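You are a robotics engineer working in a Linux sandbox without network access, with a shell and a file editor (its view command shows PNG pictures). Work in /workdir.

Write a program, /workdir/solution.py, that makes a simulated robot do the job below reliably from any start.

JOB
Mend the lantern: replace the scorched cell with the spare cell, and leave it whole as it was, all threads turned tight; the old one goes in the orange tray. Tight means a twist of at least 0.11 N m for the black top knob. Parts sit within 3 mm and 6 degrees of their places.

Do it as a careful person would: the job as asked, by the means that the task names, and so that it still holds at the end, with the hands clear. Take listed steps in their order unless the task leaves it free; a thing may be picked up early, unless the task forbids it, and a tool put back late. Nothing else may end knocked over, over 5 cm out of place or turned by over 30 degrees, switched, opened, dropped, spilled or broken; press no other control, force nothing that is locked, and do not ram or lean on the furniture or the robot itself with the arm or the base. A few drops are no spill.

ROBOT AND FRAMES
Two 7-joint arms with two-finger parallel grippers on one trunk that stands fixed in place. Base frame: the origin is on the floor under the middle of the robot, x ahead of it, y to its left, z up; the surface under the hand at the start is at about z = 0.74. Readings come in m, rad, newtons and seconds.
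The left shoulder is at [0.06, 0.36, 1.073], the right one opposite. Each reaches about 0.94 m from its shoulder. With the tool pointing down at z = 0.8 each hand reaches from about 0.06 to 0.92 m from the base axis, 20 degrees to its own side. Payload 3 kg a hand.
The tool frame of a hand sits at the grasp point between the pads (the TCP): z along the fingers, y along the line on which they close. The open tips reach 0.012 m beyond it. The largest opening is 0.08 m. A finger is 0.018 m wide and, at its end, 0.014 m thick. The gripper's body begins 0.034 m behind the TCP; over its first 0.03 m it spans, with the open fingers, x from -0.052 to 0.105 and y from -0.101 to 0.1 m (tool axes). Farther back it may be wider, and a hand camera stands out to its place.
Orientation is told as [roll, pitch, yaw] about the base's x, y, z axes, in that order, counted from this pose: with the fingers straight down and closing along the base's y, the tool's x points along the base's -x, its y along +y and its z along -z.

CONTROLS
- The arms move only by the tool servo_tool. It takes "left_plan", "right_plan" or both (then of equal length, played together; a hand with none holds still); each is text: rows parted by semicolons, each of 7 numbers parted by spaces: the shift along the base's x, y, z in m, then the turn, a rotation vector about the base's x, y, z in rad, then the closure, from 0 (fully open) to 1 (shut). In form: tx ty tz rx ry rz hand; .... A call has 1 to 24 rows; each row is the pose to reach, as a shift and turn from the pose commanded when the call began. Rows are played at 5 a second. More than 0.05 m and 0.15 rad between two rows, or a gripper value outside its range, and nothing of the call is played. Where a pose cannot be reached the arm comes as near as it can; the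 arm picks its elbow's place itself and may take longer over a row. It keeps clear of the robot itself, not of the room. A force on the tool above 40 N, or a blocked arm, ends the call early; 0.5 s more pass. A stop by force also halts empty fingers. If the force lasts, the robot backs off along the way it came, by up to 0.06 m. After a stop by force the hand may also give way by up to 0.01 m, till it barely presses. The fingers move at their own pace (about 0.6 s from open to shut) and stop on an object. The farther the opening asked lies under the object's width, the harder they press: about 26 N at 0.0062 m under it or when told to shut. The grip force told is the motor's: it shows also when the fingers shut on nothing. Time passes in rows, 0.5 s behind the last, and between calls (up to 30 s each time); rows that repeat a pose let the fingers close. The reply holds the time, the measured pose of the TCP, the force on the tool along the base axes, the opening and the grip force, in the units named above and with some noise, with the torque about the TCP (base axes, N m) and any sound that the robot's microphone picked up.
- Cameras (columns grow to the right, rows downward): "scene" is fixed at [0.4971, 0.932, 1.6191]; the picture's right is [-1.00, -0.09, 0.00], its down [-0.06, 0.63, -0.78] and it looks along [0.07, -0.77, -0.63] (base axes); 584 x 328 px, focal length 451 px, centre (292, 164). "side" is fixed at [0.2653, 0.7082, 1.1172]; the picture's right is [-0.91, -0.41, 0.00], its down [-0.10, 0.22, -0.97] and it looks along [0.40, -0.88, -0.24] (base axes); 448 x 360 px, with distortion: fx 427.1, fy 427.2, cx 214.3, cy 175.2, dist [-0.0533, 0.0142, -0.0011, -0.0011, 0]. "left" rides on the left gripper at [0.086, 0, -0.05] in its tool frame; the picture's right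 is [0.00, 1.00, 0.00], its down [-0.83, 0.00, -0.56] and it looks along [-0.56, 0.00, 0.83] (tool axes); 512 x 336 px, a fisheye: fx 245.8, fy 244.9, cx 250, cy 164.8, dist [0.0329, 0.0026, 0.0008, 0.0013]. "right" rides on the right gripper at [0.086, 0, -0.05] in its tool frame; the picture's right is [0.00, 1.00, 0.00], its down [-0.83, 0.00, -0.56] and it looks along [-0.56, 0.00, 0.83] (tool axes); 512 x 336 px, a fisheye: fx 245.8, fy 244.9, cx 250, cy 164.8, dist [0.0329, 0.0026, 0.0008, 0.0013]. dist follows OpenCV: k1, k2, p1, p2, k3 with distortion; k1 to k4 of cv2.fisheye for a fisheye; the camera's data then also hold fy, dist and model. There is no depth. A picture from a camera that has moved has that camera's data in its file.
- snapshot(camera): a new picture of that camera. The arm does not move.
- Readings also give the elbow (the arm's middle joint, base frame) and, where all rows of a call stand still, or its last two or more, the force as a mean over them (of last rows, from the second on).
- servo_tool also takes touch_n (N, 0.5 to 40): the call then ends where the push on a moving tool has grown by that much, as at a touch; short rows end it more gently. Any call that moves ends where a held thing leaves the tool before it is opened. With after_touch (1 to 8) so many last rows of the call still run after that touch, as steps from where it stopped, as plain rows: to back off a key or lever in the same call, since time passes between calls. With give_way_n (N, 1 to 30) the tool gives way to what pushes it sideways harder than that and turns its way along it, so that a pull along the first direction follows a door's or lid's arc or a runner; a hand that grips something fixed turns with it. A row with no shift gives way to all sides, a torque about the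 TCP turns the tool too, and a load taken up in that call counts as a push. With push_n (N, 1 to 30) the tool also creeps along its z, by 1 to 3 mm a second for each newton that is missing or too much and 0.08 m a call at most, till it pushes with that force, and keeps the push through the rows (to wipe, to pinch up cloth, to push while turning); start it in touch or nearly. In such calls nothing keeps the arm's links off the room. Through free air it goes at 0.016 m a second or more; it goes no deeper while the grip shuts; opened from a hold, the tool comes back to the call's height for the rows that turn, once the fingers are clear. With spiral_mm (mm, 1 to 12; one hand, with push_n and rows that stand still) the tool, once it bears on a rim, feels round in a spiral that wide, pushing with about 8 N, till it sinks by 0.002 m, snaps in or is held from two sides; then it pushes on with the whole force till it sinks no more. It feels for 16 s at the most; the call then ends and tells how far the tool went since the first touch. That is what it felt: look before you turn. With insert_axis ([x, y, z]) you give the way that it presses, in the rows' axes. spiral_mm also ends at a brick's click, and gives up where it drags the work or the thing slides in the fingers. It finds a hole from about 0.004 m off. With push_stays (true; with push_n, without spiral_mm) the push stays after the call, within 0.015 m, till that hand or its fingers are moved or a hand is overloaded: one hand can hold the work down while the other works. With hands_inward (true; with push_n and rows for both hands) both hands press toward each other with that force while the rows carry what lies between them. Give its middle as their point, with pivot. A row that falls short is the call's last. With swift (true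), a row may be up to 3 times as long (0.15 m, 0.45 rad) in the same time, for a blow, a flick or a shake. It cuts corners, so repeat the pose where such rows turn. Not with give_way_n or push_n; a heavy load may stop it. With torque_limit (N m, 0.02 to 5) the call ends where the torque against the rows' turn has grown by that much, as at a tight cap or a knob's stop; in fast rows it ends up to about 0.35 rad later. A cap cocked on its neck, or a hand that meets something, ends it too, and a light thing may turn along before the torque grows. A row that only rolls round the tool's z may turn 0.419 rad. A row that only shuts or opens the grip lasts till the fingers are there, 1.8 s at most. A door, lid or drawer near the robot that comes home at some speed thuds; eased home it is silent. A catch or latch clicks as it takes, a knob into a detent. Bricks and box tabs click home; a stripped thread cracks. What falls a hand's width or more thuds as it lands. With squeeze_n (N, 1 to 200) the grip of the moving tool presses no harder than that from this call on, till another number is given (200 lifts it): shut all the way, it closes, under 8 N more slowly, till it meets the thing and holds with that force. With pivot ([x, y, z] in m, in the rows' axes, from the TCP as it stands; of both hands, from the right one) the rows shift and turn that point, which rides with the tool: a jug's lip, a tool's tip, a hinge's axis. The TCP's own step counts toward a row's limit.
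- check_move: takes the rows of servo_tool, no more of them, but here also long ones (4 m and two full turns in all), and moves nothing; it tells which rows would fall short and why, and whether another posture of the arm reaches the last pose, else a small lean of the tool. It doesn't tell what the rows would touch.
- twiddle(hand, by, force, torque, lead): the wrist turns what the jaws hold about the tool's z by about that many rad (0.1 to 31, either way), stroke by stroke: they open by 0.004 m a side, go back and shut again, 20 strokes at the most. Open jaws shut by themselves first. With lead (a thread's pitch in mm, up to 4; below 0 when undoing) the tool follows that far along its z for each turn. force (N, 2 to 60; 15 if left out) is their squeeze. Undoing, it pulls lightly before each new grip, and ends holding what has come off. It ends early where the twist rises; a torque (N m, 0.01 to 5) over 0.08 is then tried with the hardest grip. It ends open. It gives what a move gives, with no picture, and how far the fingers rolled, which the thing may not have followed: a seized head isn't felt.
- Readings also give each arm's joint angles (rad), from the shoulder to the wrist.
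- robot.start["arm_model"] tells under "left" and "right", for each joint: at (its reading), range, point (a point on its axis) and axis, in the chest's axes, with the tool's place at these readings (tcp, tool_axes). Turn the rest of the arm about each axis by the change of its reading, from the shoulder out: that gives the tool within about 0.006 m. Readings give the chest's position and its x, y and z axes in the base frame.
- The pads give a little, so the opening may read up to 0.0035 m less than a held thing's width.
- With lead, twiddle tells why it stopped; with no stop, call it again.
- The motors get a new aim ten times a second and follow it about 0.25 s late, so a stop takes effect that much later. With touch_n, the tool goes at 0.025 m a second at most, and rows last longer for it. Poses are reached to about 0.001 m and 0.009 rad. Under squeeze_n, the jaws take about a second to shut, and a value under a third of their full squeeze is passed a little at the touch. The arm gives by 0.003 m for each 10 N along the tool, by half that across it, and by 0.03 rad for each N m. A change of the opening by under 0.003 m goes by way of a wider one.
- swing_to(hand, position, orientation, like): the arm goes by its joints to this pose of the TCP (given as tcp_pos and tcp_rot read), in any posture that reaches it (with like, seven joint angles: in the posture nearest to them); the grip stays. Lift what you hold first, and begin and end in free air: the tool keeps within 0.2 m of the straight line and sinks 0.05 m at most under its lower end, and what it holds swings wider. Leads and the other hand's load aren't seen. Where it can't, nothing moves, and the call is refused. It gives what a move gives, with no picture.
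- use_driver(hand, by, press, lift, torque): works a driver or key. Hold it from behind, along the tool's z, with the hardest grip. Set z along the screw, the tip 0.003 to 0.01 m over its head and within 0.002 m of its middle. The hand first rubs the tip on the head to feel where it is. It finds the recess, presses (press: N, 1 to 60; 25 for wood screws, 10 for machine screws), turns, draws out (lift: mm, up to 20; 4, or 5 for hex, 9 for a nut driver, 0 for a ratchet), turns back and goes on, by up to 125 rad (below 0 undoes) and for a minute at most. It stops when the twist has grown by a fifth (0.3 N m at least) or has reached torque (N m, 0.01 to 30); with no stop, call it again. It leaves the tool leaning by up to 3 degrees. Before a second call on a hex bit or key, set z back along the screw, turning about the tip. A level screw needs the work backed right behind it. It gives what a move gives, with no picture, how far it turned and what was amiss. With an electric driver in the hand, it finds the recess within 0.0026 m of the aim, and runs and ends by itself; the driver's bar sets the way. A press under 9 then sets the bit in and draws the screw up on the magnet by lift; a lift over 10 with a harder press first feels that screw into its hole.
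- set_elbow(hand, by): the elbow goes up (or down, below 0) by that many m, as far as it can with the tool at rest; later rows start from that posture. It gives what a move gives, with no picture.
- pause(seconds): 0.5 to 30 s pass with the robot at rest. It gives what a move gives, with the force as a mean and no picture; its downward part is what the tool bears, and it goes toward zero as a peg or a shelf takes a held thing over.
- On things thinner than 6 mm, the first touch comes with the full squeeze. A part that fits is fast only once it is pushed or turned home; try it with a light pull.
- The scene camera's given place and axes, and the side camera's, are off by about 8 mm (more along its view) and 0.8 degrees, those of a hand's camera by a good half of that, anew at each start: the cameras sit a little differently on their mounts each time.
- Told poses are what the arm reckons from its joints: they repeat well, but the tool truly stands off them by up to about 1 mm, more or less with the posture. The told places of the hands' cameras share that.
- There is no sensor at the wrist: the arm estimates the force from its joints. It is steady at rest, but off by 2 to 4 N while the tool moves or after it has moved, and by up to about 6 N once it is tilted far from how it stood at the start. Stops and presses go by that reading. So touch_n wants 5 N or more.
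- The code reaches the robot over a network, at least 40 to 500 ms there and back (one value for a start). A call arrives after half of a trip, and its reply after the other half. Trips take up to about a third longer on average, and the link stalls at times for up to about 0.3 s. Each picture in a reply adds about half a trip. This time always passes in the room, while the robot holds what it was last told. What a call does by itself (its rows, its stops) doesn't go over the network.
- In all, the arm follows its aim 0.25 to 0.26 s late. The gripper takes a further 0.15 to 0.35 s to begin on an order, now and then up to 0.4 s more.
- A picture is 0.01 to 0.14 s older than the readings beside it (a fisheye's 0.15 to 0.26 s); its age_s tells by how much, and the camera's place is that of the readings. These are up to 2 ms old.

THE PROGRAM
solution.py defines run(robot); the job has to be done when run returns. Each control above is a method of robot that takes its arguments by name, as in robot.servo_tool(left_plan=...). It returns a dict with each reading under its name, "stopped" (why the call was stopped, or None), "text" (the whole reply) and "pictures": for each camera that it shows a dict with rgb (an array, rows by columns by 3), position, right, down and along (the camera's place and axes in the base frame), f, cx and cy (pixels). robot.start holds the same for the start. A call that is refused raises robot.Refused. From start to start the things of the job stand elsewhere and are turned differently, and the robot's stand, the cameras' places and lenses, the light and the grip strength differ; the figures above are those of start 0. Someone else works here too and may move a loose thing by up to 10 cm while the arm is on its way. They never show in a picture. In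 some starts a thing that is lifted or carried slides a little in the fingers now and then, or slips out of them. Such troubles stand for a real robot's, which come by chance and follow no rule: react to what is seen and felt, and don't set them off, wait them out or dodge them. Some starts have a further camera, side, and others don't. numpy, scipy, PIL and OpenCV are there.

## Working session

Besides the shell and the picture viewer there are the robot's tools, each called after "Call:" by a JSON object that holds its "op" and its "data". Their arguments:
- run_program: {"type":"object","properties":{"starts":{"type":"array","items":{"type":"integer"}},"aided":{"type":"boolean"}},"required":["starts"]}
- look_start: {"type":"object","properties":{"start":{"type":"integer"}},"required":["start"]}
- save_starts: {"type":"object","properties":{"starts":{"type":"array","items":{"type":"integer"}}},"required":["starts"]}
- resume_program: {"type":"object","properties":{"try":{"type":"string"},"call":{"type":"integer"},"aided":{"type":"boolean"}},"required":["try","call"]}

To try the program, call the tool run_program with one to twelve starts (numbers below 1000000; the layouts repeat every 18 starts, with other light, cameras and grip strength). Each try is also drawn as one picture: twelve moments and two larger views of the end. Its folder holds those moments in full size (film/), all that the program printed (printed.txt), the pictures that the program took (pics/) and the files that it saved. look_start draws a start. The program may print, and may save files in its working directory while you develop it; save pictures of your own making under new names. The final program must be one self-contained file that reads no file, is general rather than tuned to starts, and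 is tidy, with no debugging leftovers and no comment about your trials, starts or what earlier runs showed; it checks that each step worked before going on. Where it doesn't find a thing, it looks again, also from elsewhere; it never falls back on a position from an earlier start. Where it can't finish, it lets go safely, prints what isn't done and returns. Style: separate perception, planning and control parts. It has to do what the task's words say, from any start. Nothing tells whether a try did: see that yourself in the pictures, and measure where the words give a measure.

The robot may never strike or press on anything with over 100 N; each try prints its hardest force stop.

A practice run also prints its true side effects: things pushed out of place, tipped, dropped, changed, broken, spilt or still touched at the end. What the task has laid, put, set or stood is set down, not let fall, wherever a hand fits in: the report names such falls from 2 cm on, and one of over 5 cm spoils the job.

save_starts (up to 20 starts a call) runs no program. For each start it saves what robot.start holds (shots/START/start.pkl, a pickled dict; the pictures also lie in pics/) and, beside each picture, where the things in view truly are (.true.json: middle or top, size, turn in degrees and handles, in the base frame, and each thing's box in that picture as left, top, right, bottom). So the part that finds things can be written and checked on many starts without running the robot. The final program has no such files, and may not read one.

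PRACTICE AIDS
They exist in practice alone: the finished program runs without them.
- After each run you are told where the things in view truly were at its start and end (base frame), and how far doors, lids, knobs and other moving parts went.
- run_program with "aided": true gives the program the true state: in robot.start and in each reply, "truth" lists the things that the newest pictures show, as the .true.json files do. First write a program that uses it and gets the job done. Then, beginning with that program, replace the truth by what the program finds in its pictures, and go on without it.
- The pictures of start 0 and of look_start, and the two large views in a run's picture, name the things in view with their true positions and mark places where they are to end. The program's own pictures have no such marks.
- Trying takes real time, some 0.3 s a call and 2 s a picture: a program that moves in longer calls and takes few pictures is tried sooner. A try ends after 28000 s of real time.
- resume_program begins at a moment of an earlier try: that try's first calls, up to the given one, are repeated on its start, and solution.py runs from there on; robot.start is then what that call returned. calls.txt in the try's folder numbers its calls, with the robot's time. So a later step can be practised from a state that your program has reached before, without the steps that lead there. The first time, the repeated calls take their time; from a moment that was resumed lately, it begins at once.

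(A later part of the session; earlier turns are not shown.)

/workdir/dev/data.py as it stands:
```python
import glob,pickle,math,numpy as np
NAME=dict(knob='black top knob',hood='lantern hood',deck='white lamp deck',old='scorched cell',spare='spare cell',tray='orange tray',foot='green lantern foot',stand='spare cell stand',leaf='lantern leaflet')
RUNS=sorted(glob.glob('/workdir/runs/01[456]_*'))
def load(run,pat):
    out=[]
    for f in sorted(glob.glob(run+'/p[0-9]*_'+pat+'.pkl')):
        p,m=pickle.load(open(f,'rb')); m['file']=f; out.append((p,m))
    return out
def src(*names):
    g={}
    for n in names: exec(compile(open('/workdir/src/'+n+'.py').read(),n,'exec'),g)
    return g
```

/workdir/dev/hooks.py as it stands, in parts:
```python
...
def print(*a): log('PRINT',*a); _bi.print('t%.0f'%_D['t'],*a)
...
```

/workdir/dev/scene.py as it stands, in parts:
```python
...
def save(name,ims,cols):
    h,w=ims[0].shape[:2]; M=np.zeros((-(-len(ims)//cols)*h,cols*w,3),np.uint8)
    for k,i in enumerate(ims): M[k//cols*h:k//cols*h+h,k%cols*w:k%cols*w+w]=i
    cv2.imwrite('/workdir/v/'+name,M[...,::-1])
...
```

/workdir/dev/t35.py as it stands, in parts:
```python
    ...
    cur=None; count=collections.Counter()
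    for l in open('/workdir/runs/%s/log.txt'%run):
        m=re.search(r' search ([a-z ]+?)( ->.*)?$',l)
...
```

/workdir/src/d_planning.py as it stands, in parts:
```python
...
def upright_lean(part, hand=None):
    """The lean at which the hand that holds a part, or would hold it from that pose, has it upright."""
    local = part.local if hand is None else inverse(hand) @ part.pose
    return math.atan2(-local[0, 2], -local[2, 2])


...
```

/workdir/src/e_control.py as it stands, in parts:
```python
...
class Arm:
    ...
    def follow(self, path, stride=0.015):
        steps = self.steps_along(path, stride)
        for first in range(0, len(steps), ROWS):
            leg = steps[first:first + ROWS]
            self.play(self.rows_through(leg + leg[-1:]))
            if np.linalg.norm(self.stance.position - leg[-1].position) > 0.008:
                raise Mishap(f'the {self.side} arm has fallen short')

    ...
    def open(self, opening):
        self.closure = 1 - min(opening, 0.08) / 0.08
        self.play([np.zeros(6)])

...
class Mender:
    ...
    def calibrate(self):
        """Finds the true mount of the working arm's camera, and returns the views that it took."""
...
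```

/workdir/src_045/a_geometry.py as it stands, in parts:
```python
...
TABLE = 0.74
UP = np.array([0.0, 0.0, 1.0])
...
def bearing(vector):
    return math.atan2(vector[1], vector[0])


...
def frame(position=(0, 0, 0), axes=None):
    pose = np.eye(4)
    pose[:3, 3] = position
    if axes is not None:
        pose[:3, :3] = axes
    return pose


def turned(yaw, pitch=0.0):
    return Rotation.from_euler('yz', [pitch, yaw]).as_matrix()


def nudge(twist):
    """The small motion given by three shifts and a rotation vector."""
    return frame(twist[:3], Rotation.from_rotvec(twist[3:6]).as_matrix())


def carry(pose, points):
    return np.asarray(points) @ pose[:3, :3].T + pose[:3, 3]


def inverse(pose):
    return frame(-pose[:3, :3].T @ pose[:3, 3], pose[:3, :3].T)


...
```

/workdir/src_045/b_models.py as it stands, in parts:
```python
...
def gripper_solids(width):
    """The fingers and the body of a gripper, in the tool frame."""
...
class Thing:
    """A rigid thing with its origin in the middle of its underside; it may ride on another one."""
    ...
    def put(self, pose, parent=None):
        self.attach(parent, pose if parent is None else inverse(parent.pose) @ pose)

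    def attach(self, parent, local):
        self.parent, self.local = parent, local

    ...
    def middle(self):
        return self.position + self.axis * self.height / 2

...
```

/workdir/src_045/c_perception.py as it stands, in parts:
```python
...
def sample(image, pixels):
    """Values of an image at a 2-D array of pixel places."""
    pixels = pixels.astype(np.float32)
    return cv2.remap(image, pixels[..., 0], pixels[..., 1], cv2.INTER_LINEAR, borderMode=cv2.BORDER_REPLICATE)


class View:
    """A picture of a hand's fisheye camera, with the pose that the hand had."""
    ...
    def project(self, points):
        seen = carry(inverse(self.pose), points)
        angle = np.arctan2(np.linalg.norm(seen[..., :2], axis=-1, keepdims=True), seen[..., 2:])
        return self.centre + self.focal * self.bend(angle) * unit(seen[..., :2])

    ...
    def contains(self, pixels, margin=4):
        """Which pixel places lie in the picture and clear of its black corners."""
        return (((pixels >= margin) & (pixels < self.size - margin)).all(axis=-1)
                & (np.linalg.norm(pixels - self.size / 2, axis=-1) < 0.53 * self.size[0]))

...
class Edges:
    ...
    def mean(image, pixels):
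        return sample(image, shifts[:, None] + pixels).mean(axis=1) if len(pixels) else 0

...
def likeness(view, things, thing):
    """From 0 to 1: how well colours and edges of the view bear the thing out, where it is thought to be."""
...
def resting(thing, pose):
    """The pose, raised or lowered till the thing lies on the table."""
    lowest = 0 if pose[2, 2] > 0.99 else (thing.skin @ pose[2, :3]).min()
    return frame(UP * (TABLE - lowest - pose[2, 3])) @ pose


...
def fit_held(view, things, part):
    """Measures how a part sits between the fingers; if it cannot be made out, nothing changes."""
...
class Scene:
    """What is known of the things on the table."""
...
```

Call:
{"op": "run_program", "data": {"starts": [223,224,225,226,227,228,229,230,231,232,233,234]}}

```text
start 223: the program ran to its end; ended at 875 s after 591 calls; force stops 0; side effects: none; picture: runs/045_start223/film.png
truly, at the start (base frame, m): green lantern foot middle [0.761, -0.098, 0.806], turned -104.0 degrees; spare cell middle [0.757, -0.262, 0.772], turned 178.0 degrees; lantern hood middle [0.755, -0.123, 0.809], turned -104.0 degrees; black top knob middle [0.755, -0.123, 0.874], turned -104.0 degrees; scrap top [0.83, 0.074, 0.744], turned -90.0 degrees; spare cell stand middle [0.73, -0.376, 0.752], turned -90.0 degrees
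truly, at the end (base frame, m): green lantern foot middle [0.759, -0.096, 0.806], turned -101.0 degrees; spare cell middle [0.737, -0.119, 0.786], turned 128.0 degrees; lantern hood middle [0.753, -0.122, 0.809], turned -102.0 degrees; black top knob middle [0.754, -0.122, 0.874], turned 36.0 degrees; scorched cell middle [0.833, 0.075, 0.753], turned 100.0 degrees; scrap top [0.83, 0.074, 0.744], turned -90.0 degrees; copper link middle [0.505, 0.65, 0.745], turned -90.0 degrees; black terminal lug middle [0.58, 0.654, 0.76], turned -90.0 degrees
The knob is tight: it took about 0.13 N m.
The lantern is mended.

start 224: the program ran to its end; ended at 779 s after 565 calls; force stops 0; side effects: none; picture: runs/045_start224/film.png
truly, at the start (base frame, m): green lantern foot middle [0.764, -0.18, 0.806], turned -76.0 degrees; spare cell middle [0.758, -0.308, 0.772], turned -165.0 degrees; lantern hood middle [0.77, -0.205, 0.809], turned -76.0 degrees; black top knob middle [0.77, -0.205, 0.874], turned -76.0 degrees; scrap top [0.83, 0.024, 0.744], turned -90.0 degrees
truly, at the end (base frame, m): green lantern foot middle [0.763, -0.181, 0.806], turned -77.0 degrees; spare cell middle [0.753, -0.21, 0.786], turned -171.0 degrees; lantern hood middle [0.77, -0.206, 0.809], turned -77.0 degrees; black top knob middle [0.769, -0.206, 0.874], turned -1.0 degrees; scorched cell middle [0.834, 0.023, 0.753], turned 76.0 degrees; scrap top [0.83, 0.024, 0.744], turned -90.0 degrees; copper link middle [0.505, 0.6, 0.745], turned -90.0 degrees; black terminal lug middle [0.58, 0.604, 0.76], turned -90.0 degrees
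The knob is tight: it took about 0.16 N m.
The lantern is mended.

start 225: the program ran to its end; ended at 2759 s after 1220 calls; force stops 0; side effects: ln knob on the floor; picture: runs/045_start225/film.png
truly, at the start (base frame, m): green lantern foot middle [0.792, -0.139, 0.806], turned -59.0 degrees; spare cell middle [0.823, -0.388, 0.772], turned 135.0 degrees; lantern hood middle [0.805, -0.161, 0.809], turned -59.0 degrees; black top knob middle [0.805, -0.161, 0.874], turned -59.0 degrees; scrap top [0.83, 0.074, 0.744], turned -90.0 degrees; orange tray middle [0.83, 0.074, 0.754], turned -90.0 degrees; spare cell stand middle [0.73, -0.376, 0.752], turned -90.0 degrees
truly, at the end (base frame, m): green lantern foot middle [0.788, -0.141, 0.806], turned -60.0 degrees; spare cell middle [0.787, -0.173, 0.786], turned 106.0 degrees; lantern hood middle [0.801, -0.164, 0.809], turned -60.0 degrees; black top knob middle [1.125, 2.115, 0.01], turned -76.0 degrees; scorched cell middle [0.834, 0.076, 0.753], turned 100.0 degrees; scrap top [0.83, 0.074, 0.744], turned -90.0 degrees; copper link middle [0.505, 0.65, 0.745], turned -90.0 degrees; black terminal lug middle [0.58, 0.654, 0.76], turned -90.0 degrees
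Trouble: the fingers have missed the knob.
Trouble: the knob is not to be seen.
Trouble: the knob is not to be seen.
Trouble: the knob is not to be seen.
Trouble: the knob is not to be seen.
Trouble: the knob is not to be seen.
Trouble: the knob is not to be seen.
Trouble: the knob is not to be seen.
Trouble: the knob is not to be seen.
Trouble: the knob is not to be seen.
Not done: screw the knob tight; leave the lantern as it stood; check the work.

start 226: the program ran to its end; ended at 829 s after 585 calls; force stops 0; side effects: none; picture: runs/045_start226/film.png
truly, at the start (base frame, m): green lantern foot middle [0.674, -0.201, 0.806], turned -101.0 degrees; spare cell middle [0.762, -0.278, 0.772], turned -125.0 degrees; lantern hood middle [0.669, -0.226, 0.809], turned -101.0 degrees; black top knob middle [0.669, -0.226, 0.874], turned -101.0 degrees; scrap top [0.83, -0.026, 0.744], turned -90.0 degrees
truly, at the end (base frame, m): green lantern foot middle [0.673, -0.2, 0.806], turned -99.0 degrees; spare cell middle [0.651, -0.223, 0.786], turned 149.0 degrees; lantern hood middle [0.668, -0.227, 0.809], turned -99.0 degrees; black top knob middle [0.669, -0.226, 0.874], turned 41.0 degrees; scorched cell middle [0.836, -0.028, 0.753], turned 73.0 degrees; scrap top [0.83, -0.026, 0.744], turned -90.0 degrees; copper link middle [0.505, 0.55, 0.745], turned -90.0 degrees; black terminal lug middle [0.58, 0.554, 0.76], turned -90.0 degrees; copper link middle [0.505, 0.66, 0.745], turned -90.0 degrees; red terminal lug middle [0.58, 0.651, 0.76], turned -90.0 degrees
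The knob is tight: it took about 0.27 N m.
The lantern is mended.

start 227: the program ran to its end; ended at 1084 s after 635 calls; force stops 0; side effects: none; picture: runs/045_start227/film.png
truly, at the start (base frame, m): green lantern foot middle [0.668, -0.003, 0.806], turned -93.0 degrees; spare cell middle [0.718, -0.109, 0.772], turned -9.0 degrees; lantern hood middle [0.667, -0.029, 0.809], turned -93.0 degrees; black top knob middle [0.667, -0.029, 0.874], turned -93.0 degrees; scrap top [0.83, 0.174, 0.744], turned -90.0 degrees; spare cell stand middle [0.73, -0.276, 0.752], turned -90.0 degrees; orange tray middle [0.83, 0.174, 0.754], turned -90.0 degrees; lantern leaflet middle [0.927, -0.131, 0.873], turned -86.0 degrees
truly, at the end (base frame, m): green lantern foot middle [0.668, -0.003, 0.806], turned -94.0 degrees; spare cell middle [0.649, -0.028, 0.786], turned -78.0 degrees; lantern hood middle [0.666, -0.029, 0.809], turned -94.0 degrees; black top knob middle [0.666, -0.029, 0.874], turned -20.0 degrees; scorched cell middle [0.838, 0.172, 0.753], turned 76.0 degrees; scrap top [0.83, 0.174, 0.744], turned -90.0 degrees
The knob is tight: it took about 0.31 N m.
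The lantern is mended.

start 228: the program ran to its end; ended at 836 s after 587 calls; force stops 0; side effects: none; picture: runs/045_start228/film.png
truly, at the start (base frame, m): green lantern foot middle [0.636, -0.143, 0.806], turned -68.0 degrees; spare cell middle [0.781, -0.258, 0.772], turned -94.0 degrees; lantern hood middle [0.646, -0.167, 0.809], turned -68.0 degrees; black top knob middle [0.646, -0.167, 0.874], turned -68.0 degrees; scrap top [0.865, -0.095, 0.744], turned 179.0 degrees
truly, at the end (base frame, m): green lantern foot middle [0.635, -0.143, 0.806], turned -68.0 degrees; spare cell middle [0.629, -0.174, 0.786], turned -80.0 degrees; lantern hood middle [0.645, -0.168, 0.809], turned -68.0 degrees; black top knob middle [0.645, -0.167, 0.874], turned 4.0 degrees; scorched cell middle [0.858, -0.101, 0.753], turned 68.0 degrees; scrap top [0.865, -0.095, 0.744], turned 179.0 degrees; copper link middle [0.555, 0.65, 0.745], turned -90.0 degrees
The knob is tight: it took about 0.23 N m.
The lantern is mended.

start 229: the program ran to its end; ended at 1045 s after 632 calls; force stops 0; side effects: none; picture: runs/045_start229/film.png
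truly, at the start (base frame, m): green lantern foot middle [0.736, -0.012, 0.806], turned -56.0 degrees; spare cell middle [0.759, -0.19, 0.772], turned 156.0 degrees; lantern hood middle [0.751, -0.033, 0.809], turned -56.0 degrees; black top knob middle [0.751, -0.033, 0.874], turned -56.0 degrees; scrap top [0.83, 0.174, 0.744], turned -90.0 degrees; spare cell stand middle [0.73, -0.276, 0.752], turned -90.0 degrees; lantern leaflet middle [0.982, -0.129, 0.873], turned -82.0 degrees
truly, at the end (base frame, m): green lantern foot middle [0.736, -0.012, 0.806], turned -58.0 degrees; spare cell middle [0.735, -0.042, 0.786], turned -170.0 degrees; lantern hood middle [0.75, -0.033, 0.809], turned -57.0 degrees; black top knob middle [0.75, -0.034, 0.874], turned 79.0 degrees; scorched cell middle [0.834, 0.173, 0.753], turned 76.0 degrees; scrap top [0.83, 0.174, 0.744], turned -90.0 degrees
The knob is tight: it took about 0.20 N m.
The lantern is mended.

start 230: the program ran to its end; ended at 894 s after 599 calls; force stops 0; side effects: none; picture: runs/045_start230/film.png
truly, at the start (base frame, m): green lantern foot middle [0.658, -0.155, 0.806], turned -27.0 degrees; spare cell middle [0.555, -0.297, 0.772], turned -169.0 degrees; lantern hood middle [0.681, -0.166, 0.809], turned -27.0 degrees; black top knob middle [0.681, -0.166, 0.874], turned -27.0 degrees; scrap top [0.83, 0.074, 0.744], turned -90.0 degrees; orange tray middle [0.83, 0.074, 0.754], turned -90.0 degrees; spare cell stand middle [0.73, -0.376, 0.752], turned -90.0 degrees
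truly, at the end (base frame, m): green lantern foot middle [0.655, -0.154, 0.806], turned -27.0 degrees; spare cell middle [0.67, -0.18, 0.786], turned -53.0 degrees; lantern hood middle [0.678, -0.167, 0.809], turned -28.0 degrees; black top knob middle [0.678, -0.166, 0.874], turned 121.0 degrees; scorched cell middle [0.833, 0.075, 0.753], turned 99.0 degrees; scrap top [0.83, 0.074, 0.744], turned -90.0 degrees; copper link middle [0.505, 0.65, 0.745], turned -90.0 degrees; black terminal lug middle [0.58, 0.654, 0.76], turned -90.0 degrees
The knob is tight: it took about 0.24 N m.
The lantern is mended.

start 231: the program ran to its end; ended at 1022 s after 591 calls; force stops 0; side effects: none; picture: runs/045_start231/film.png
truly, at the start (base frame, m): green lantern foot middle [0.618, -0.232, 0.806], turned -86.0 degrees; spare cell middle [0.651, -0.385, 0.772], turned 28.0 degrees; lantern hood middle [0.62, -0.258, 0.809], turned -86.0 degrees; black top knob middle [0.62, -0.258, 0.874], turned -86.0 degrees; scrap top [0.813, -0.246, 0.744], turned -83.0 degrees
truly, at the end (base frame, m): green lantern foot middle [0.618, -0.233, 0.806], turned -87.0 degrees; spare cell middle [0.602, -0.26, 0.786], turned -26.0 degrees; lantern hood middle [0.619, -0.259, 0.809], turned -88.0 degrees; black top knob middle [0.62, -0.259, 0.874], turned 23.0 degrees; scorched cell middle [0.817, -0.253, 0.753], turned 19.0 degrees; scrap top [0.813, -0.246, 0.744], turned -83.0 degrees; copper link middle [0.505, 0.6, 0.745], turned -90.0 degrees; black terminal lug middle [0.58, 0.604, 0.76], turned -90.0 degrees
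The knob is tight: it took about 0.28 N m.
The lantern is mended.

start 232: the program ran to its end; ended at 968 s after 624 calls; force stops 0; side effects: none; picture: runs/045_start232/film.png
truly, at the start (base frame, m): green lantern foot middle [0.66, -0.302, 0.806], turned -61.0 degrees; spare cell middle [0.696, -0.148, 0.772], turned 129.0 degrees; lantern hood middle [0.672, -0.324, 0.809], turned -61.0 degrees; black top knob middle [0.672, -0.324, 0.874], turned -61.0 degrees; scrap top [0.83, -0.026, 0.744], turned -90.0 degrees; spare cell stand middle [0.73, -0.476, 0.752], turned -90.0 degrees
truly, at the end (base frame, m): green lantern foot middle [0.659, -0.303, 0.806], turned -61.0 degrees; spare cell middle [0.657, -0.333, 0.786], turned 158.0 degrees; lantern hood middle [0.671, -0.325, 0.809], turned -61.0 degrees; black top knob middle [0.672, -0.325, 0.874], turned 25.0 degrees; scorched cell middle [0.834, -0.026, 0.753], turned 73.0 degrees; scrap top [0.83, -0.026, 0.744], turned -90.0 degrees; copper link middle [0.505, 0.55, 0.745], turned -90.0 degrees; black terminal lug middle [0.58, 0.554, 0.76], turned -90.0 degrees; copper link middle [0.505, 0.66, 0.745], turned -90.0 degrees; red terminal lug middle [0.58, 0.651, 0.76], turned -90.0 degrees
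Trouble: the spare cell has slipped out of the fingers.
The knob is tight: it took about 0.27 N m.
The lantern is mended.

start 233: the program ran to its end; ended at 816 s after 571 calls; force stops 0; side effects: none; picture: runs/045_start233/film.png
truly, at the start (base frame, m): green lantern foot middle [0.706, -0.175, 0.806], turned -69.0 degrees; spare cell middle [0.779, -0.284, 0.772], turned 62.0 degrees; lantern hood middle [0.715, -0.199, 0.809], turned -69.0 degrees; black top knob middle [0.715, -0.199, 0.874], turned -69.0 degrees; scrap top [0.83, 0.074, 0.744], turned -90.0 degrees; orange tray middle [0.83, 0.074, 0.754], turned -90.0 degrees; spare cell stand middle [0.73, -0.376, 0.752], turned -90.0 degrees
truly, at the end (base frame, m): green lantern foot middle [0.705, -0.175, 0.806], turned -70.0 degrees; spare cell middle [0.698, -0.205, 0.786], turned 31.0 degrees; lantern hood middle [0.714, -0.199, 0.809], turned -70.0 degrees; black top knob middle [0.714, -0.2, 0.874], turned 66.0 degrees; scorched cell middle [0.833, 0.076, 0.753], turned 100.0 degrees; scrap top [0.83, 0.074, 0.744], turned -90.0 degrees; copper link middle [0.505, 0.65, 0.745], turned -90.0 degrees; black terminal lug middle [0.58, 0.654, 0.76], turned -90.0 degrees
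The knob is tight: it took about 0.18 N m.
The lantern is mended.

start 234: the program ran to its end; ended at 922 s after 644 calls; force stops 0; side effects: none; picture: runs/045_start234/film.png
truly, at the start (base frame, m): green lantern foot middle [0.567, -0.096, 0.806], turned -142.0 degrees; spare cell middle [0.67, 0.0, 0.772], turned -13.0 degrees; lantern hood middle [0.546, -0.113, 0.809], turned -142.0 degrees; black top knob middle [0.546, -0.113, 0.874], turned -142.0 degrees; scrap top [0.83, 0.174, 0.744], turned -90.0 degrees; spare cell stand middle [0.73, -0.276, 0.752], turned -90.0 degrees
truly, at the end (base frame, m): green lantern foot middle [0.564, -0.098, 0.806], turned -141.0 degrees; spare cell middle [0.533, -0.101, 0.786], turned -35.0 degrees; lantern hood middle [0.544, -0.113, 0.809], turned -141.0 degrees; black top knob middle [0.544, -0.114, 0.874], turned -65.0 degrees; scorched cell middle [0.836, 0.172, 0.753], turned 76.0 degrees; scrap top [0.83, 0.174, 0.744], turned -90.0 degrees
The knob is tight: it took about 0.29 N m.
The lantern is mended.
```

```bash
cd /workdir; cmp solution.py solution_045.py && echo same; ls runs/045_start225 runs/045_start225/film; ls runs/045_start225/pics | wc -l; head -5 runs/045_start225/calls.txt | cut -c1-200; wc -l runs/045_start225/calls.txt; cat dev/verify.py
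```

```text
same
runs/045_start225:
calls.txt
film
film.png
pics
printed.txt
solution.py

runs/045_start225/film:
00_0s.png
01_65s.png
02_118s.png
03_243s.png
04_472s.png
05_652s.png
06_912s.png
07_1134s.png
08_1557s.png
09_2131s.png
10_2365s.png
11_2759s.png
440
1 2.3 s servo_tool
2 4.7 s servo_tool
3 5.9 s servo_tool
4 6.2 s check_move
5 8.4 s servo_tool
1220 runs/045_start225/calls.txt
# close-ups of the lantern during reassembly, from the pictures of a clean run
from scene import *
import json,glob
from PIL import Image
def views(run):
    for f in sorted(glob.glob('/workdir/runs/%s/pics/*_right.png'%run))[1:]:
        p=json.load(open(f[:-3]+'json')); p['rgb']=np.array(Image.open(f).convert('RGB'))
        h=Thing('hand',[]); h.put(frame()); yield int(f.split('/')[-1][:3]),p,h
def crop(v,p,c,tag):
    px=v.project(c); r=int(.085/np.linalg.norm(c-v.pose[:3,3])*250)
    im=cv2.getRectSubPix(p['rgb'],(2*r,2*r),tuple(map(float,px))); im=cv2.resize((255*(im/255.)**.7).astype(np.uint8),(210,210),interpolation=cv2.INTER_CUBIC)
    cv2.putText(im,tag,(2,14),0,.45,(255,255,0),1); return im
def check(run,xy):
    base=np.array([*xy,TABLE]); rows=[]
    for n,p,h in views(run):
        v=View(p,h,np.zeros(6)); px=v.project(base+.06*UP)
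        if not v.contains(px,40): continue
        d=np.linalg.norm(base+.06*UP-v.pose[:3,3]); r=int(.035/d*250)
        box=lambda col:cv2.getRectSubPix(v.colours[col],(2*r,2*r),tuple(map(float,px))).mean()
        rows.append((n,box(RED),box(PURPLE),box(WHITE),crop(v,p,base+.06*UP,'%s #%d'%(run.split('start')[1],n))))
    late=[r for r in rows if r[0]>.5*rows[-1][0]]
    three=max(late,key=lambda r:r[1]*min(r[2],.05))
    deck=[r for r in late if r[2]>.02 and r[0]>three[0]]
    return [three[-1],(deck or [three])[-1][-1],rows[-1][-1]]
if __name__=='__main__':
    XY={10:(.669,-.226),11:(.667,-.029),12:(.646,-.167),13:(.751,-.033),14:(.681,-.166),15:(.62,-.258),16:(.672,-.324),17:(.715,-.199),0:(.546,-.113),1:(.803,-.159),2:(.706,-.14),3:(.704,-.159),4:(.683,-.156),5:(.7,-.11),6:(.673,-.04),7:(.75,-.12),8:(.77,-.21),9:(.805,-.161)}
    runs=sorted(os.path.basename(d) for d in glob.glob('/workdir/runs/%s_*'%sys.argv[1]))
    save('verify%s.png'%sys.argv[1],[im for r in runs for im in check(r,XY[int(r.split('start')[1])%18])],6)
```

View /workdir/runs/045_start225/film.png

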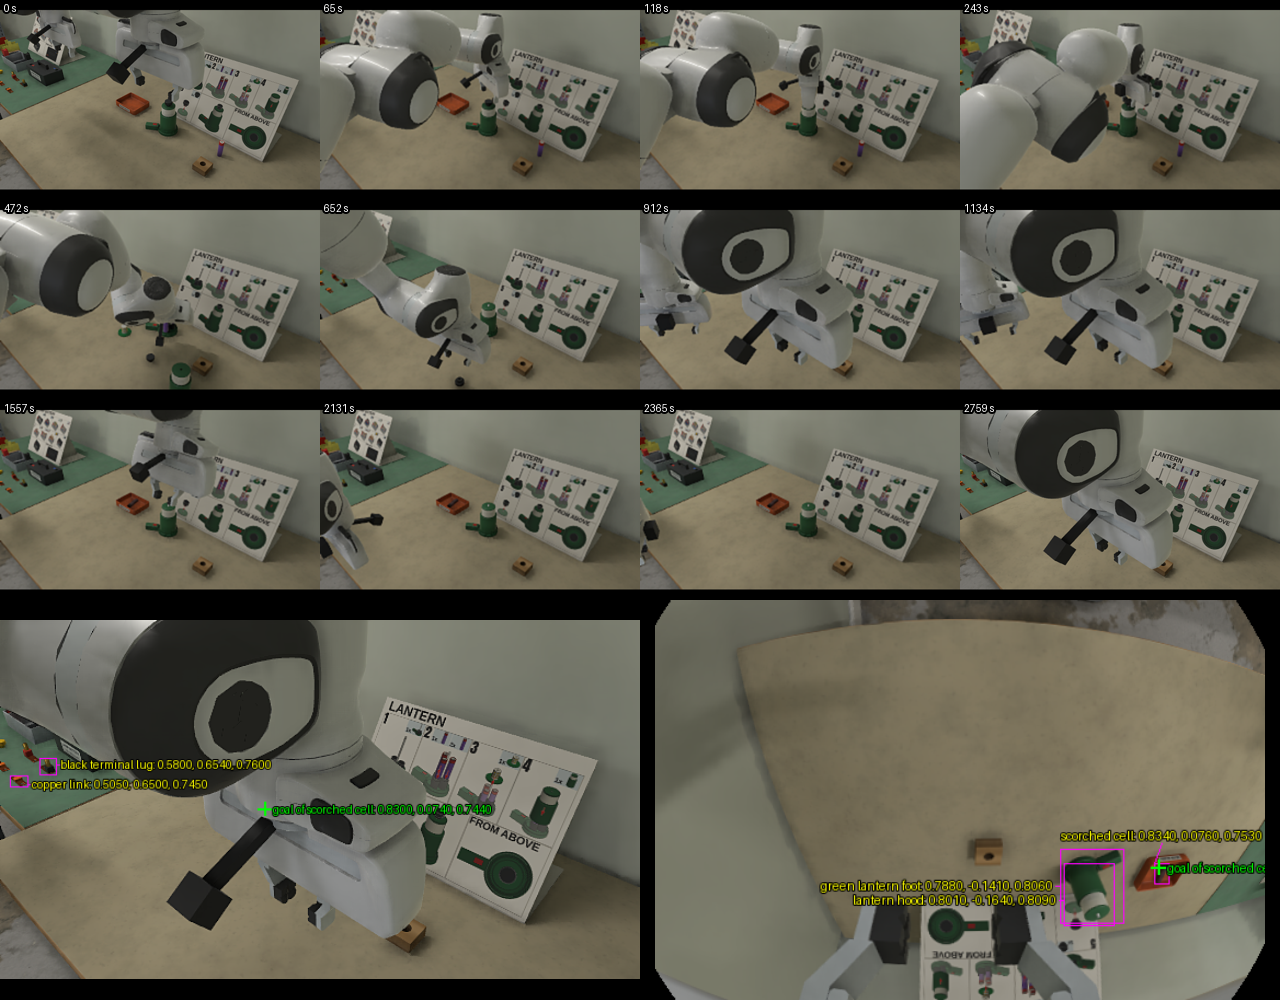

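```bash
cd /workdir; awk '$2>=640 && $2<=790' runs/045_start225/calls.txt | awk '{printf "%s:%s:%s ",$1,$2,substr($4,1,5)}'; echo; awk '$4=="snapshot"{n++; if($2>=640 && $2<=790) printf "pic#%d call %d t%s; ",n,$1,$2}' runs/045_start225/calls.txt; ls runs/045_start225/pics | head -14; cat runs/045_start225/pics/100_right.json
```

```text
388:640.2:servo 389:641.9:servo 390:642.1:snaps 391:643.6:servo 392:646.1:servo 393:647.5:servo 394:652.3:servo 395:657.1:servo 396:657.4:snaps 397:658.9:servo 398:659.9:servo 399:660.9:servo 400:661.9:servo 401:666.3:servo 402:667.5:servo 403:669.4:servo 404:671.0:servo 405:671.6:snaps 406:672.1:check 407:674.6:servo 408:677.0:servo 409:678.8:servo 410:679.0:snaps 411:681.6:servo 412:683.4:servo 413:683.7:snaps 414:685.6:servo 415:685.9:snaps 416:687.8:servo 417:689.6:servo 418:692.5:servo 419:693.9:servo 420:694.2:snaps 421:698.2:servo 422:698.5:snaps 423:700.2:servo 424:701.2:servo 425:702.2:servo 426:703.2:servo 427:704.6:servo 428:707.0:servo 429:707.3:snaps 430:707.9:check 431:710.3:servo 432:712.8:servo 433:715.2:servo 434:717.3:servo 435:717.5:snaps 436:718.3:check 437:720.8:servo 438:723.2:servo 439:723.5:snaps 440:724.3:check 441:726.8:servo 442:729.2:servo 443:731.6:servo 444:733.6:servo 445:733.9:snaps 446:739.4:check 447:741.8:servo 448:744.4:servo 449:746.8:servo 450:749.2:servo 451:751.6:servo 452:754.2:servo 453:755.4:servo 454:755.8:snaps 455:757.0:snaps 456:757.5:check 457:759.9:servo 458:762.3:servo 459:764.7:servo 460:767.1:servo 461:767.4:snaps 462:768.1:check 463:770.5:servo 464:772.9:servo 465:773.2:snaps 466:774.2:check 467:776.6:servo 468:779.2:servo 469:781.5:servo 470:783.6:servo 471:783.8:snaps 472:788.2:check 
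pic#79 call 390 t642.1; pic#80 call 396 t657.4; pic#81 call 405 t671.6; pic#82 call 410 t679.0; pic#83 call 413 t683.7; pic#84 call 415 t685.9; pic#85 call 420 t694.2; pic#86 call 422 t698.5; pic#87 call 429 t707.3; pic#88 call 435 t717.5; pic#89 call 439 t723.5; pic#90 call 445 t733.9; pic#91 call 454 t755.8; pic#92 call 455 t757.0; pic#93 call 461 t767.4; pic#94 call 465 t773.2; pic#95 call 471 t783.8; 000_left.json
000_left.png
000_right.json
000_right.png
000_scene.json
000_scene.png
000_side.json
000_side.png
007_right.json
007_right.png
013_right.json
013_right.png
018_right.json
018_right.pngcat: runs/045_start225/pics/100_right.json: No such file or directory
```

```bash
cd /workdir; python - <<'E'
import cv2,json,numpy as np
ims=[]
for n in(396,405,410,413,415,420,422,429):
    im=cv2.imread('runs/045_start225/pics/%03d_right.png'%n); j=json.load(open('runs/045_start225/pics/%03d_right.json'%n))
    R=np.column_stack([j['right'],j['down'],j['along']]); 
    tcp=np.array(j['position'])-0.086*(-.83*R[:,1]-.56*R[:,2])+0.05*(-.56*R[:,1]+.83*R[:,2])
    print(n,tcp.round(4))
    c=im[110:336,130:380]; c=cv2.resize((255*(c/255.)**.7).astype(np.uint8),None,fx=1.6,fy=1.6,interpolation=cv2.INTER_CUBIC)
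    cv2.putText(c,str(n),(4,18),0,.6,(0,255,255),2); ims.append(c)
cv2.imwrite('v/k225.png',np.vstack([np.hstack(ims[:4]),np.hstack(ims[4:])]))
E
```

```text
[ WARN:0@0.010] global loadsave.cpp:275 findDecoder imread_('runs/045_start225/pics/396_right.png'): can't open/read file: check file path/integrity
Traceback (most recent call last):
  File "<stdin>", line 4, in <module>
FileNotFoundError: [Errno 2] No such file or directory: 'runs/045_start225/pics/396_right.json'
```

View /workdir/v/k225.png

```text
The path /workdir/v/k225.png does not exist. Please provide a valid path.
```

```bash
cd /workdir; python - <<'E'
import cv2,json,numpy as np,glob
F=sorted(glob.glob('runs/045_start225/pics/*.png'),key=lambda f:int(f.split('/')[-1].split('_')[0]))[4:]
calls=[int(l.split()[0]) for l in open('runs/045_start225/calls.txt') if 'snapshot' in l]
print(len(F),len(calls))
ims=[]
for n in(396,405,410,413,415,420,422,429):
    f=F[calls.index(n)]
    im=cv2.imread(f); j=json.load(open(f[:-3]+'json'))
    R=np.column_stack([j['right'],j['down'],j['along']]); 
    tcp=np.array(j['position'])-0.086*(-.83*R[:,1]-.56*R[:,2])+0.05*(-.56*R[:,1]+.83*R[:,2])
    print(n,f[-13:],tcp.round(4))
    c=im[110:336,130:380]; c=cv2.resize((255*(c/255.)**.7).astype(np.uint8),None,fx=1.6,fy=1.6,interpolation=cv2.INTER_CUBIC)
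    cv2.putText(c,str(n),(4,18),0,.6,(0,255,255),2); ims.append(c)
cv2.imwrite('v/k225.png',np.vstack([np.hstack(ims[:4]),np.hstack(ims[4:])]))
E
```

```text
216 216
396 446_right.png [ 0.5434 -0.2624  0.8078]
405 455_right.png [ 0.541  -0.2615  0.7969]
410 460_right.png [ 0.8008 -0.1647  0.9056]
413 463_right.png [ 0.8009 -0.1651  0.8952]
415 465_right.png [ 0.8009 -0.165   0.8953]
420 471_right.png [ 0.8004 -0.1649  0.8874]
422 473_right.png [ 0.8003 -0.1653  0.8887]
429 480_right.png [ 0.7994 -0.1626  0.8884]
```

View /workdir/v/k225.png

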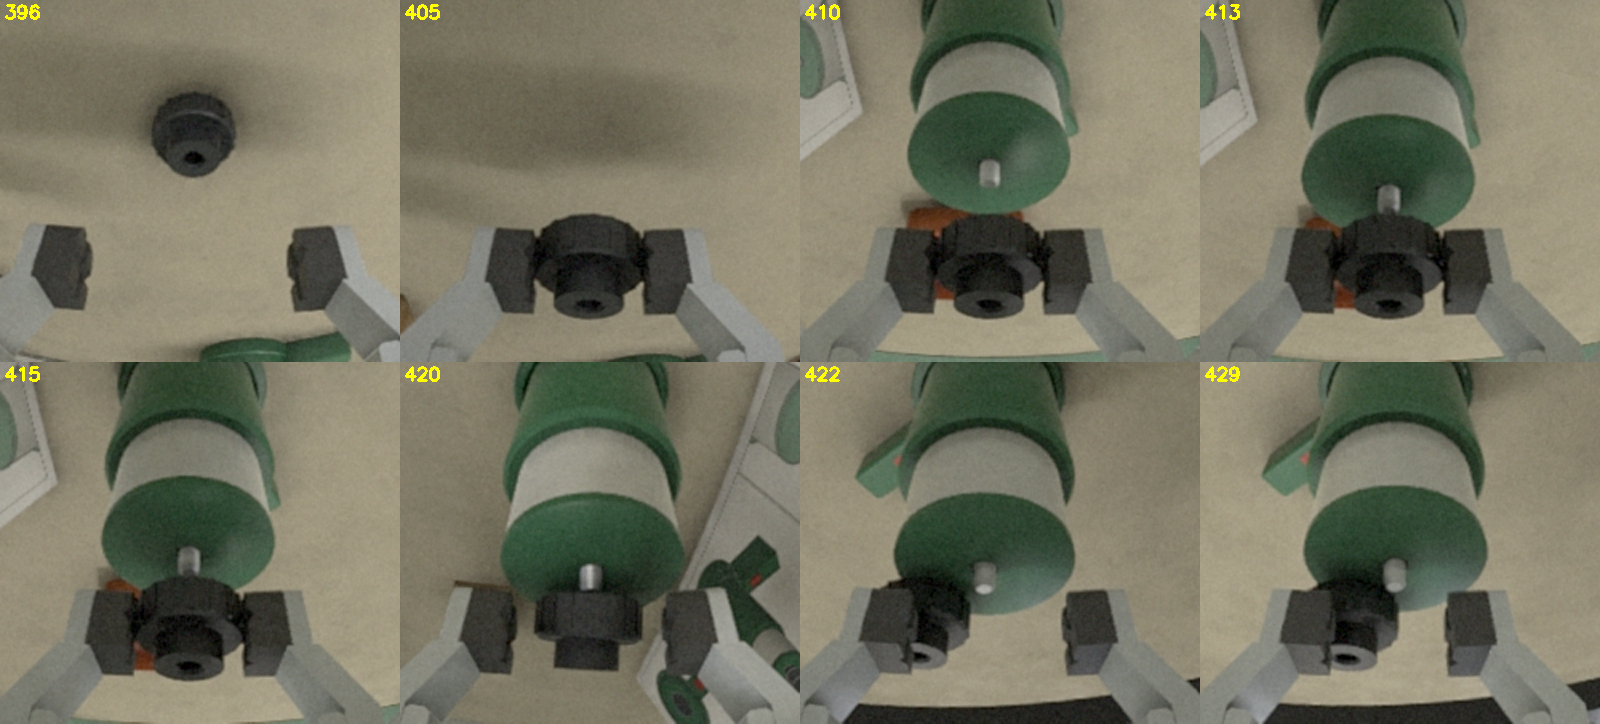

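```bash
cd /workdir; cat > dev/pics.py <<'E'
import cv2,json,numpy as np,glob
from PIL import Image
def pictures(run):
    F=sorted(glob.glob('/workdir/runs/%s/pics/*.png'%run),key=lambda f:int(f.split('/')[-1].split('_')[0]))[4:]
    calls=[(int(l.split()[0]),float(l.split()[1])) for l in open('/workdir/runs/%s/calls.txt'%run) if 'snapshot' in l]
    out={}
    for (n,t),f in zip(calls,F):
        j=json.load(open(f[:-3]+'json')); R=np.column_stack([j['right'],j['down'],j['along']])
        c,s=.8290,.5592
        axes=np.column_stack([-c*R[:,1]-s*R[:,2],R[:,0],-s*R[:,1]+c*R[:,2]])
        j.update(file=f,t=t,axes=axes,tcp=np.array(j['position'])-axes@[.086,0,-.05]); out[n]=j
    return out
def rgb(j): j['rgb']=np.array(Image.open(j['file']).convert('RGB')); return j
E
cd dev; python - <<'E'
from pics import *
P=pictures('045_start225')
for n,j in P.items():
    if 200<j['t']<340: print(n,j['t'],j['tcp'].round(3),end=' | ')
E
```

```text
134 202.1 [ 0.802 -0.163  0.886] | 136 206.0 [ 0.802 -0.163  0.886] | 144 217.3 [ 0.802 -0.164  0.885] | 146 221.2 [ 0.802 -0.165  0.886] | 153 232.7 [ 0.801 -0.164  0.887] | 155 236.6 [ 0.801 -0.164  0.887] | 160 244.6 [ 0.8   -0.164  0.893] | 163 247.9 [ 0.8   -0.164  0.908] | 169 259.8 [ 0.64  -0.22   0.796] | 174 270.5 [ 0.64  -0.22   0.807] | 178 275.9 [ 0.8   -0.165  0.916] | 182 282.8 [ 0.8   -0.165  0.898] | 192 299.8 [ 0.8   -0.166  0.983] | 197 308.1 [ 0.6   -0.38   0.874] | 202 318.6 [ 0.599 -0.38   0.884] | 206 324.6 [ 0.8   -0.165  0.916] | 210 331.9 [ 0.801 -0.164  0.893] | 
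```

```bash
cd /workdir/dev; python - <<'E'
from pics import *
P=pictures('045_start225'); ims=[]
for n in(163,169,174,178,197,202):
    im=cv2.imread(P[n]['file']); c=(255*(im/255.)**.7).astype(np.uint8)
    cv2.putText(c,str(n),(24,28),0,.6,(0,255,255),2); ims.append(c)
cv2.imwrite('../v/k225b.png',np.vstack([np.hstack(ims[:3]),np.hstack(ims[3:])]))
E
awk '$1>=163 && $1<=178' ../runs/045_start225/calls.txt | tr '\n' ';'
```

```text
163 247.9 s snapshot;164 249.9 s check_move;165 252.3 s servo_tool;166 255.0 s servo_tool;167 257.3 s servo_tool;168 259.5 s servo_tool;169 259.8 s snapshot;170 262.6 s servo_tool;171 266.5 s servo_tool;172 268.4 s servo_tool;173 270.2 s servo_tool;174 270.5 s snapshot;175 271.2 s check_move;176 273.6 s servo_tool;177 275.6 s servo_tool;178 275.9 s snapshot;
```

View /workdir/v/k225b.png

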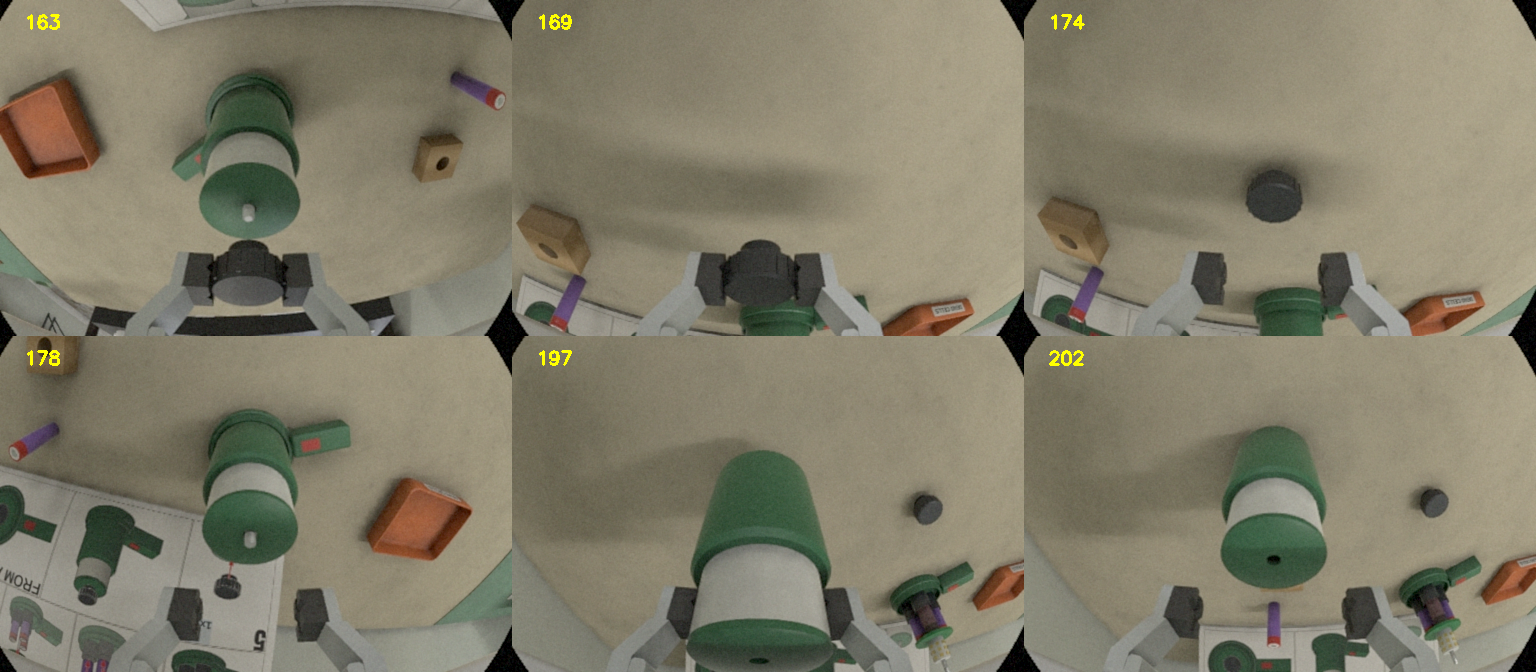

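```bash
cd /workdir/dev; cat > t41.py <<'E'
from scene import *
from pics import *
P=pictures('045_start225'); ims=[]
for n,j in P.items():
    if not 300<j['t']<660: continue
    h=Thing('hand',[]); h.put(frame()); v=View(rgb(j),h,np.zeros(6))
    xs=np.arange(.72,.46,-.0016); ys=np.arange(-.11,-.37,-.0016)
    G_=np.stack(np.meshgrid(xs,ys,[TABLE+.01],indexing='ij'),-1)[:,:,0]; px=v.project(G_)
    ok=v.contains(px)
    if ok.mean()<.15: continue
    im=(255*np.clip(sample(v.rgb,px)/255,0,1)**.7).astype(np.uint8)*ok[...,None]
    for x,y in((.64,-.22),(.541,-.2615)): cv2.circle(im,(int((-.11-y)/.0016),int((.72-x)/.0016)),14,(255,255,0),1)
    cv2.putText(im,'%d %.0fs'%(n,j['t']),(2,14),0,.45,(255,255,0),1); ims.append(im)
    print(n,j['t'],j['tcp'].round(3),round(math.degrees(bearing(j['axes'][:,1])-math.pi/2)),round(math.degrees(math.asin(-j['axes'][2,0]))),end=' | ')
save('k225c.png',ims,8)
E
OMP_NUM_THREADS=1 python t41.py
```

```text
197 308.1 [ 0.6   -0.38   0.874] -2 0 | 202 318.6 [ 0.599 -0.38   0.884] -2 1 | 233 371.0 [ 0.763 -0.174  0.952] 15 -8 | 267 433.9 [ 0.821 -0.392  0.918] 58 17 | 274 448.9 [ 0.82  -0.392  0.841] 58 35 | 283 462.6 [ 0.82  -0.391  0.832] 58 35 | 302 491.6 [ 0.678 -0.04   0.915] 27 0 | 338 552.9 [ 0.599 -0.38   0.916] -2 0 | 342 561.1 [ 0.6   -0.38   0.884] -2 0 | 354 578.7 [ 0.599 -0.379  0.875] -2 0 | 380 621.4 [ 0.639 -0.221  0.916] 14 0 | 386 637.0 [ 0.639 -0.22   0.807] 14 0 | 390 642.1 [ 0.547 -0.261  0.917] 11 0 | 396 657.4 [ 0.543 -0.262  0.808] 11 0 | 
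```

View /workdir/v/k225c.png

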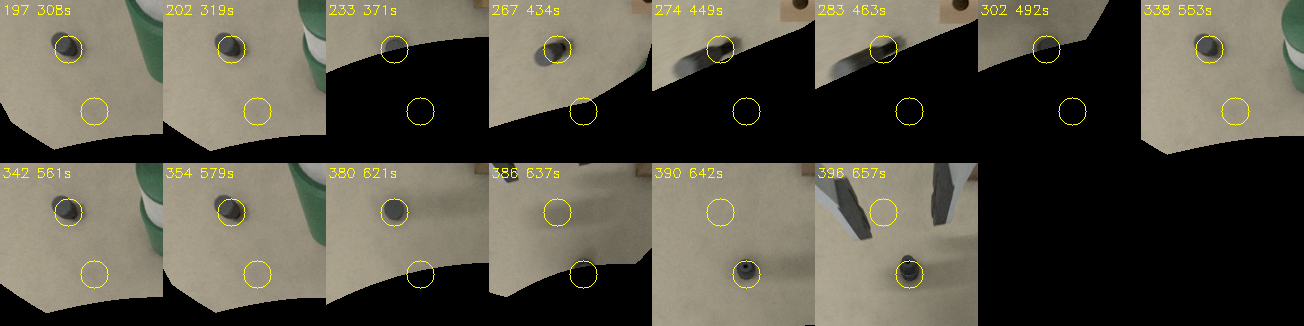

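```bash
cd /workdir/dev; cat > t42.py <<'E'
from scene import *
from pics import *
P=pictures('045_start225'); N=list(P)
def view(n,w,mount):
    j=rgb(P[n]); h=Thing('hand',gripper_solids(w)); h.put(frame(j['tcp'],j['axes'])); return View(j,h,mount)
S=Scene(); S.foot.put(frame((.805,-.161,TABLE),turned(math.radians(-59))))
V=[view(n,.08,np.zeros(6)) for n in N[2:9]]
mount=calibrate(V,S.things,S.foot); print(mount.round(4),S.foot.position)
S.foot.put(frame((.801,-.164,TABLE),turned(math.radians(-60))))
K=S.knob
for n,xy in((174,(.64,-.22)),(380,(.64,-.22)),(386,(.541,-.2615)),(390,(.541,-.2615)),(396,(.541,-.2615))):
    v=view(n,.054 if n!=380 else .042,mount); out=[]
    for tilt in(0,math.pi):
        K.put(resting(K,frame((*xy,TABLE),turned(0,tilt)))); ok=follow(v,S.things,K); out.append((ok,round(likeness(v,S.things,K),2),K.middle.round(4)))
    print(n,out)
for n in(163,169,405,410,413):
    v=view(n,.028,mount); out=[]
    for turn in np.radians(np.arange(0,360,45)):
        base=inverse(v.hand.pose)@frame(v.hand.position-.017*UP)
        mid=carry(base,K.height/2*UP)
        K.attach(v.hand,frame(mid)@nudge(np.r_[0,0,0,0,turn,0])@frame(-mid)@base)
        ok=fit_held(v,S.things,K); out.append('%s%.2f(%.0f)'%('+' if ok else '-',likeness(v,S.things,K),math.degrees(upright_lean(K))))
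    print(n,*out)
E
OMP_NUM_THREADS=1 python t42.py; cd ..; echo; grep -h "fit_held" runs/042_start*/log.txt runs/041_start*/log.txt | awk '{print $4}' | sort | uniq -c; grep -A1 "fit_held False" runs/04[12]_start*/log.txt | grep -oE "start[0-9]+.*t[0-9]+ c[0-9]+|[a-z]+\*\[[^]]*\]( tilt[0-9/]*)?" | tr '\n' ' ' | sed 's/\/log.txt//g' | cut -c1-1500
```

```text
[ 0.0013 -0.0042  0.0006  0.0004 -0.0064 -0.0018] [ 0.8046064  -0.16139729  0.73985425]
174 [(True, 0.91, array([ 0.6397, -0.2198,  0.7499])), (True, 0.56, array([ 0.6464, -0.2195,  0.7499]))]
380 [(True, 0.92, array([ 0.6396, -0.2201,  0.7499])), (True, 0.86, array([ 0.6432, -0.2189,  0.7499]))]
386 [(True, 0.77, array([ 0.5478, -0.2609,  0.7498])), (True, 0.61, array([ 0.5491, -0.2629,  0.7499]))]
390 [(True, 0.89, array([ 0.5442, -0.2614,  0.7498])), (True, 0.94, array([ 0.5477, -0.2607,  0.7499]))]
396 [(True, 0.68, array([ 0.5419, -0.2611,  0.7497])), (True, 0.94, array([ 0.5483, -0.2603,  0.7501]))]
163 +0.93(0) +0.59(45) +0.59(90) +0.66(135) -0.07(-180) -0.15(-135) -0.08(-90) +0.66(-45)
169 +0.92(-0) +0.51(45) +0.64(90) +0.73(135) -0.00(180) -0.14(-135) +0.59(-90) +0.71(-45)
405 +0.56(-0) -0.43(45) +0.69(90) +0.71(135) +0.61(180) -0.28(-135) +0.71(-90) +0.69(-45)
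410 +0.52(-0) -0.40(45) +0.72(90) +0.72(135) +0.64(180) +0.58(-135) +0.54(-90) +0.71(-45)
413 +0.53(-0) -0.45(45) +0.70(90) +0.63(135) +0.63(180) +0.63(-135) +0.53(-90) +0.62(-45)

     16 False
    439 True
start0:t888 c594 start0-t888 c594 deck*[0.1 -1.8 6.2] tilt10/0 start0:t900 c602 start0-t900 c602 deck*[0.1 0.5 6.2] tilt8/18 start0:t1174 c782 start0-t1174 c782 knob*[0.9 -1.3 -0.2] tilt57/57 start0:t1188 c790 start0-t1188 c790 knob*[-0.3 1.3 -0.4] tilt0/70 start0:t1224 c811 start0-t1224 c811 knob*[-1.2 2.1 -3.6] tilt0/57 start0:t1231 c816 start0-t1231 c816 knob*[-1.5 -2. -3.5] tilt0/57 start0:t1235 c819 start0-t1235 c819 knob*[-2.2 -1.7 -3.1] tilt0/57 start0:t1240 c824 start0-t1240 c824 knob*[-1.1 -1.6 -3.2] tilt0/57 start1:t625 c364 start1-t625 c364 spare*[-0.9 0.8 0.7] tilt92/92 start15:t773 c491 start15-t773 c491 deck*[-0.3 -0.6 0.7] tilt117/116 start5:t884 c540 start5-t884 c540 deck*[-0.3 -0.1 4.3] tilt117/108 start5:t898 c547 start5-t898 c547 deck*[-2.7 0.5 2.3] tilt49/40 start10:t1266 c696 start10-t1266 c696 knob*[1.5 -1. -3.4] tilt0/57 start10:t1382 c755 start10-t1382 c755 knob*[0.9 -3.3 3.4] tilt170/57 start10:t1392 c761 start10-t1392 c761 knob*[-0. -4.1 -2.8] tilt105/131 start3:t972 c600 start3-t972 c600 deck*[-0.  0.3 0.2] tilt117/116 
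```

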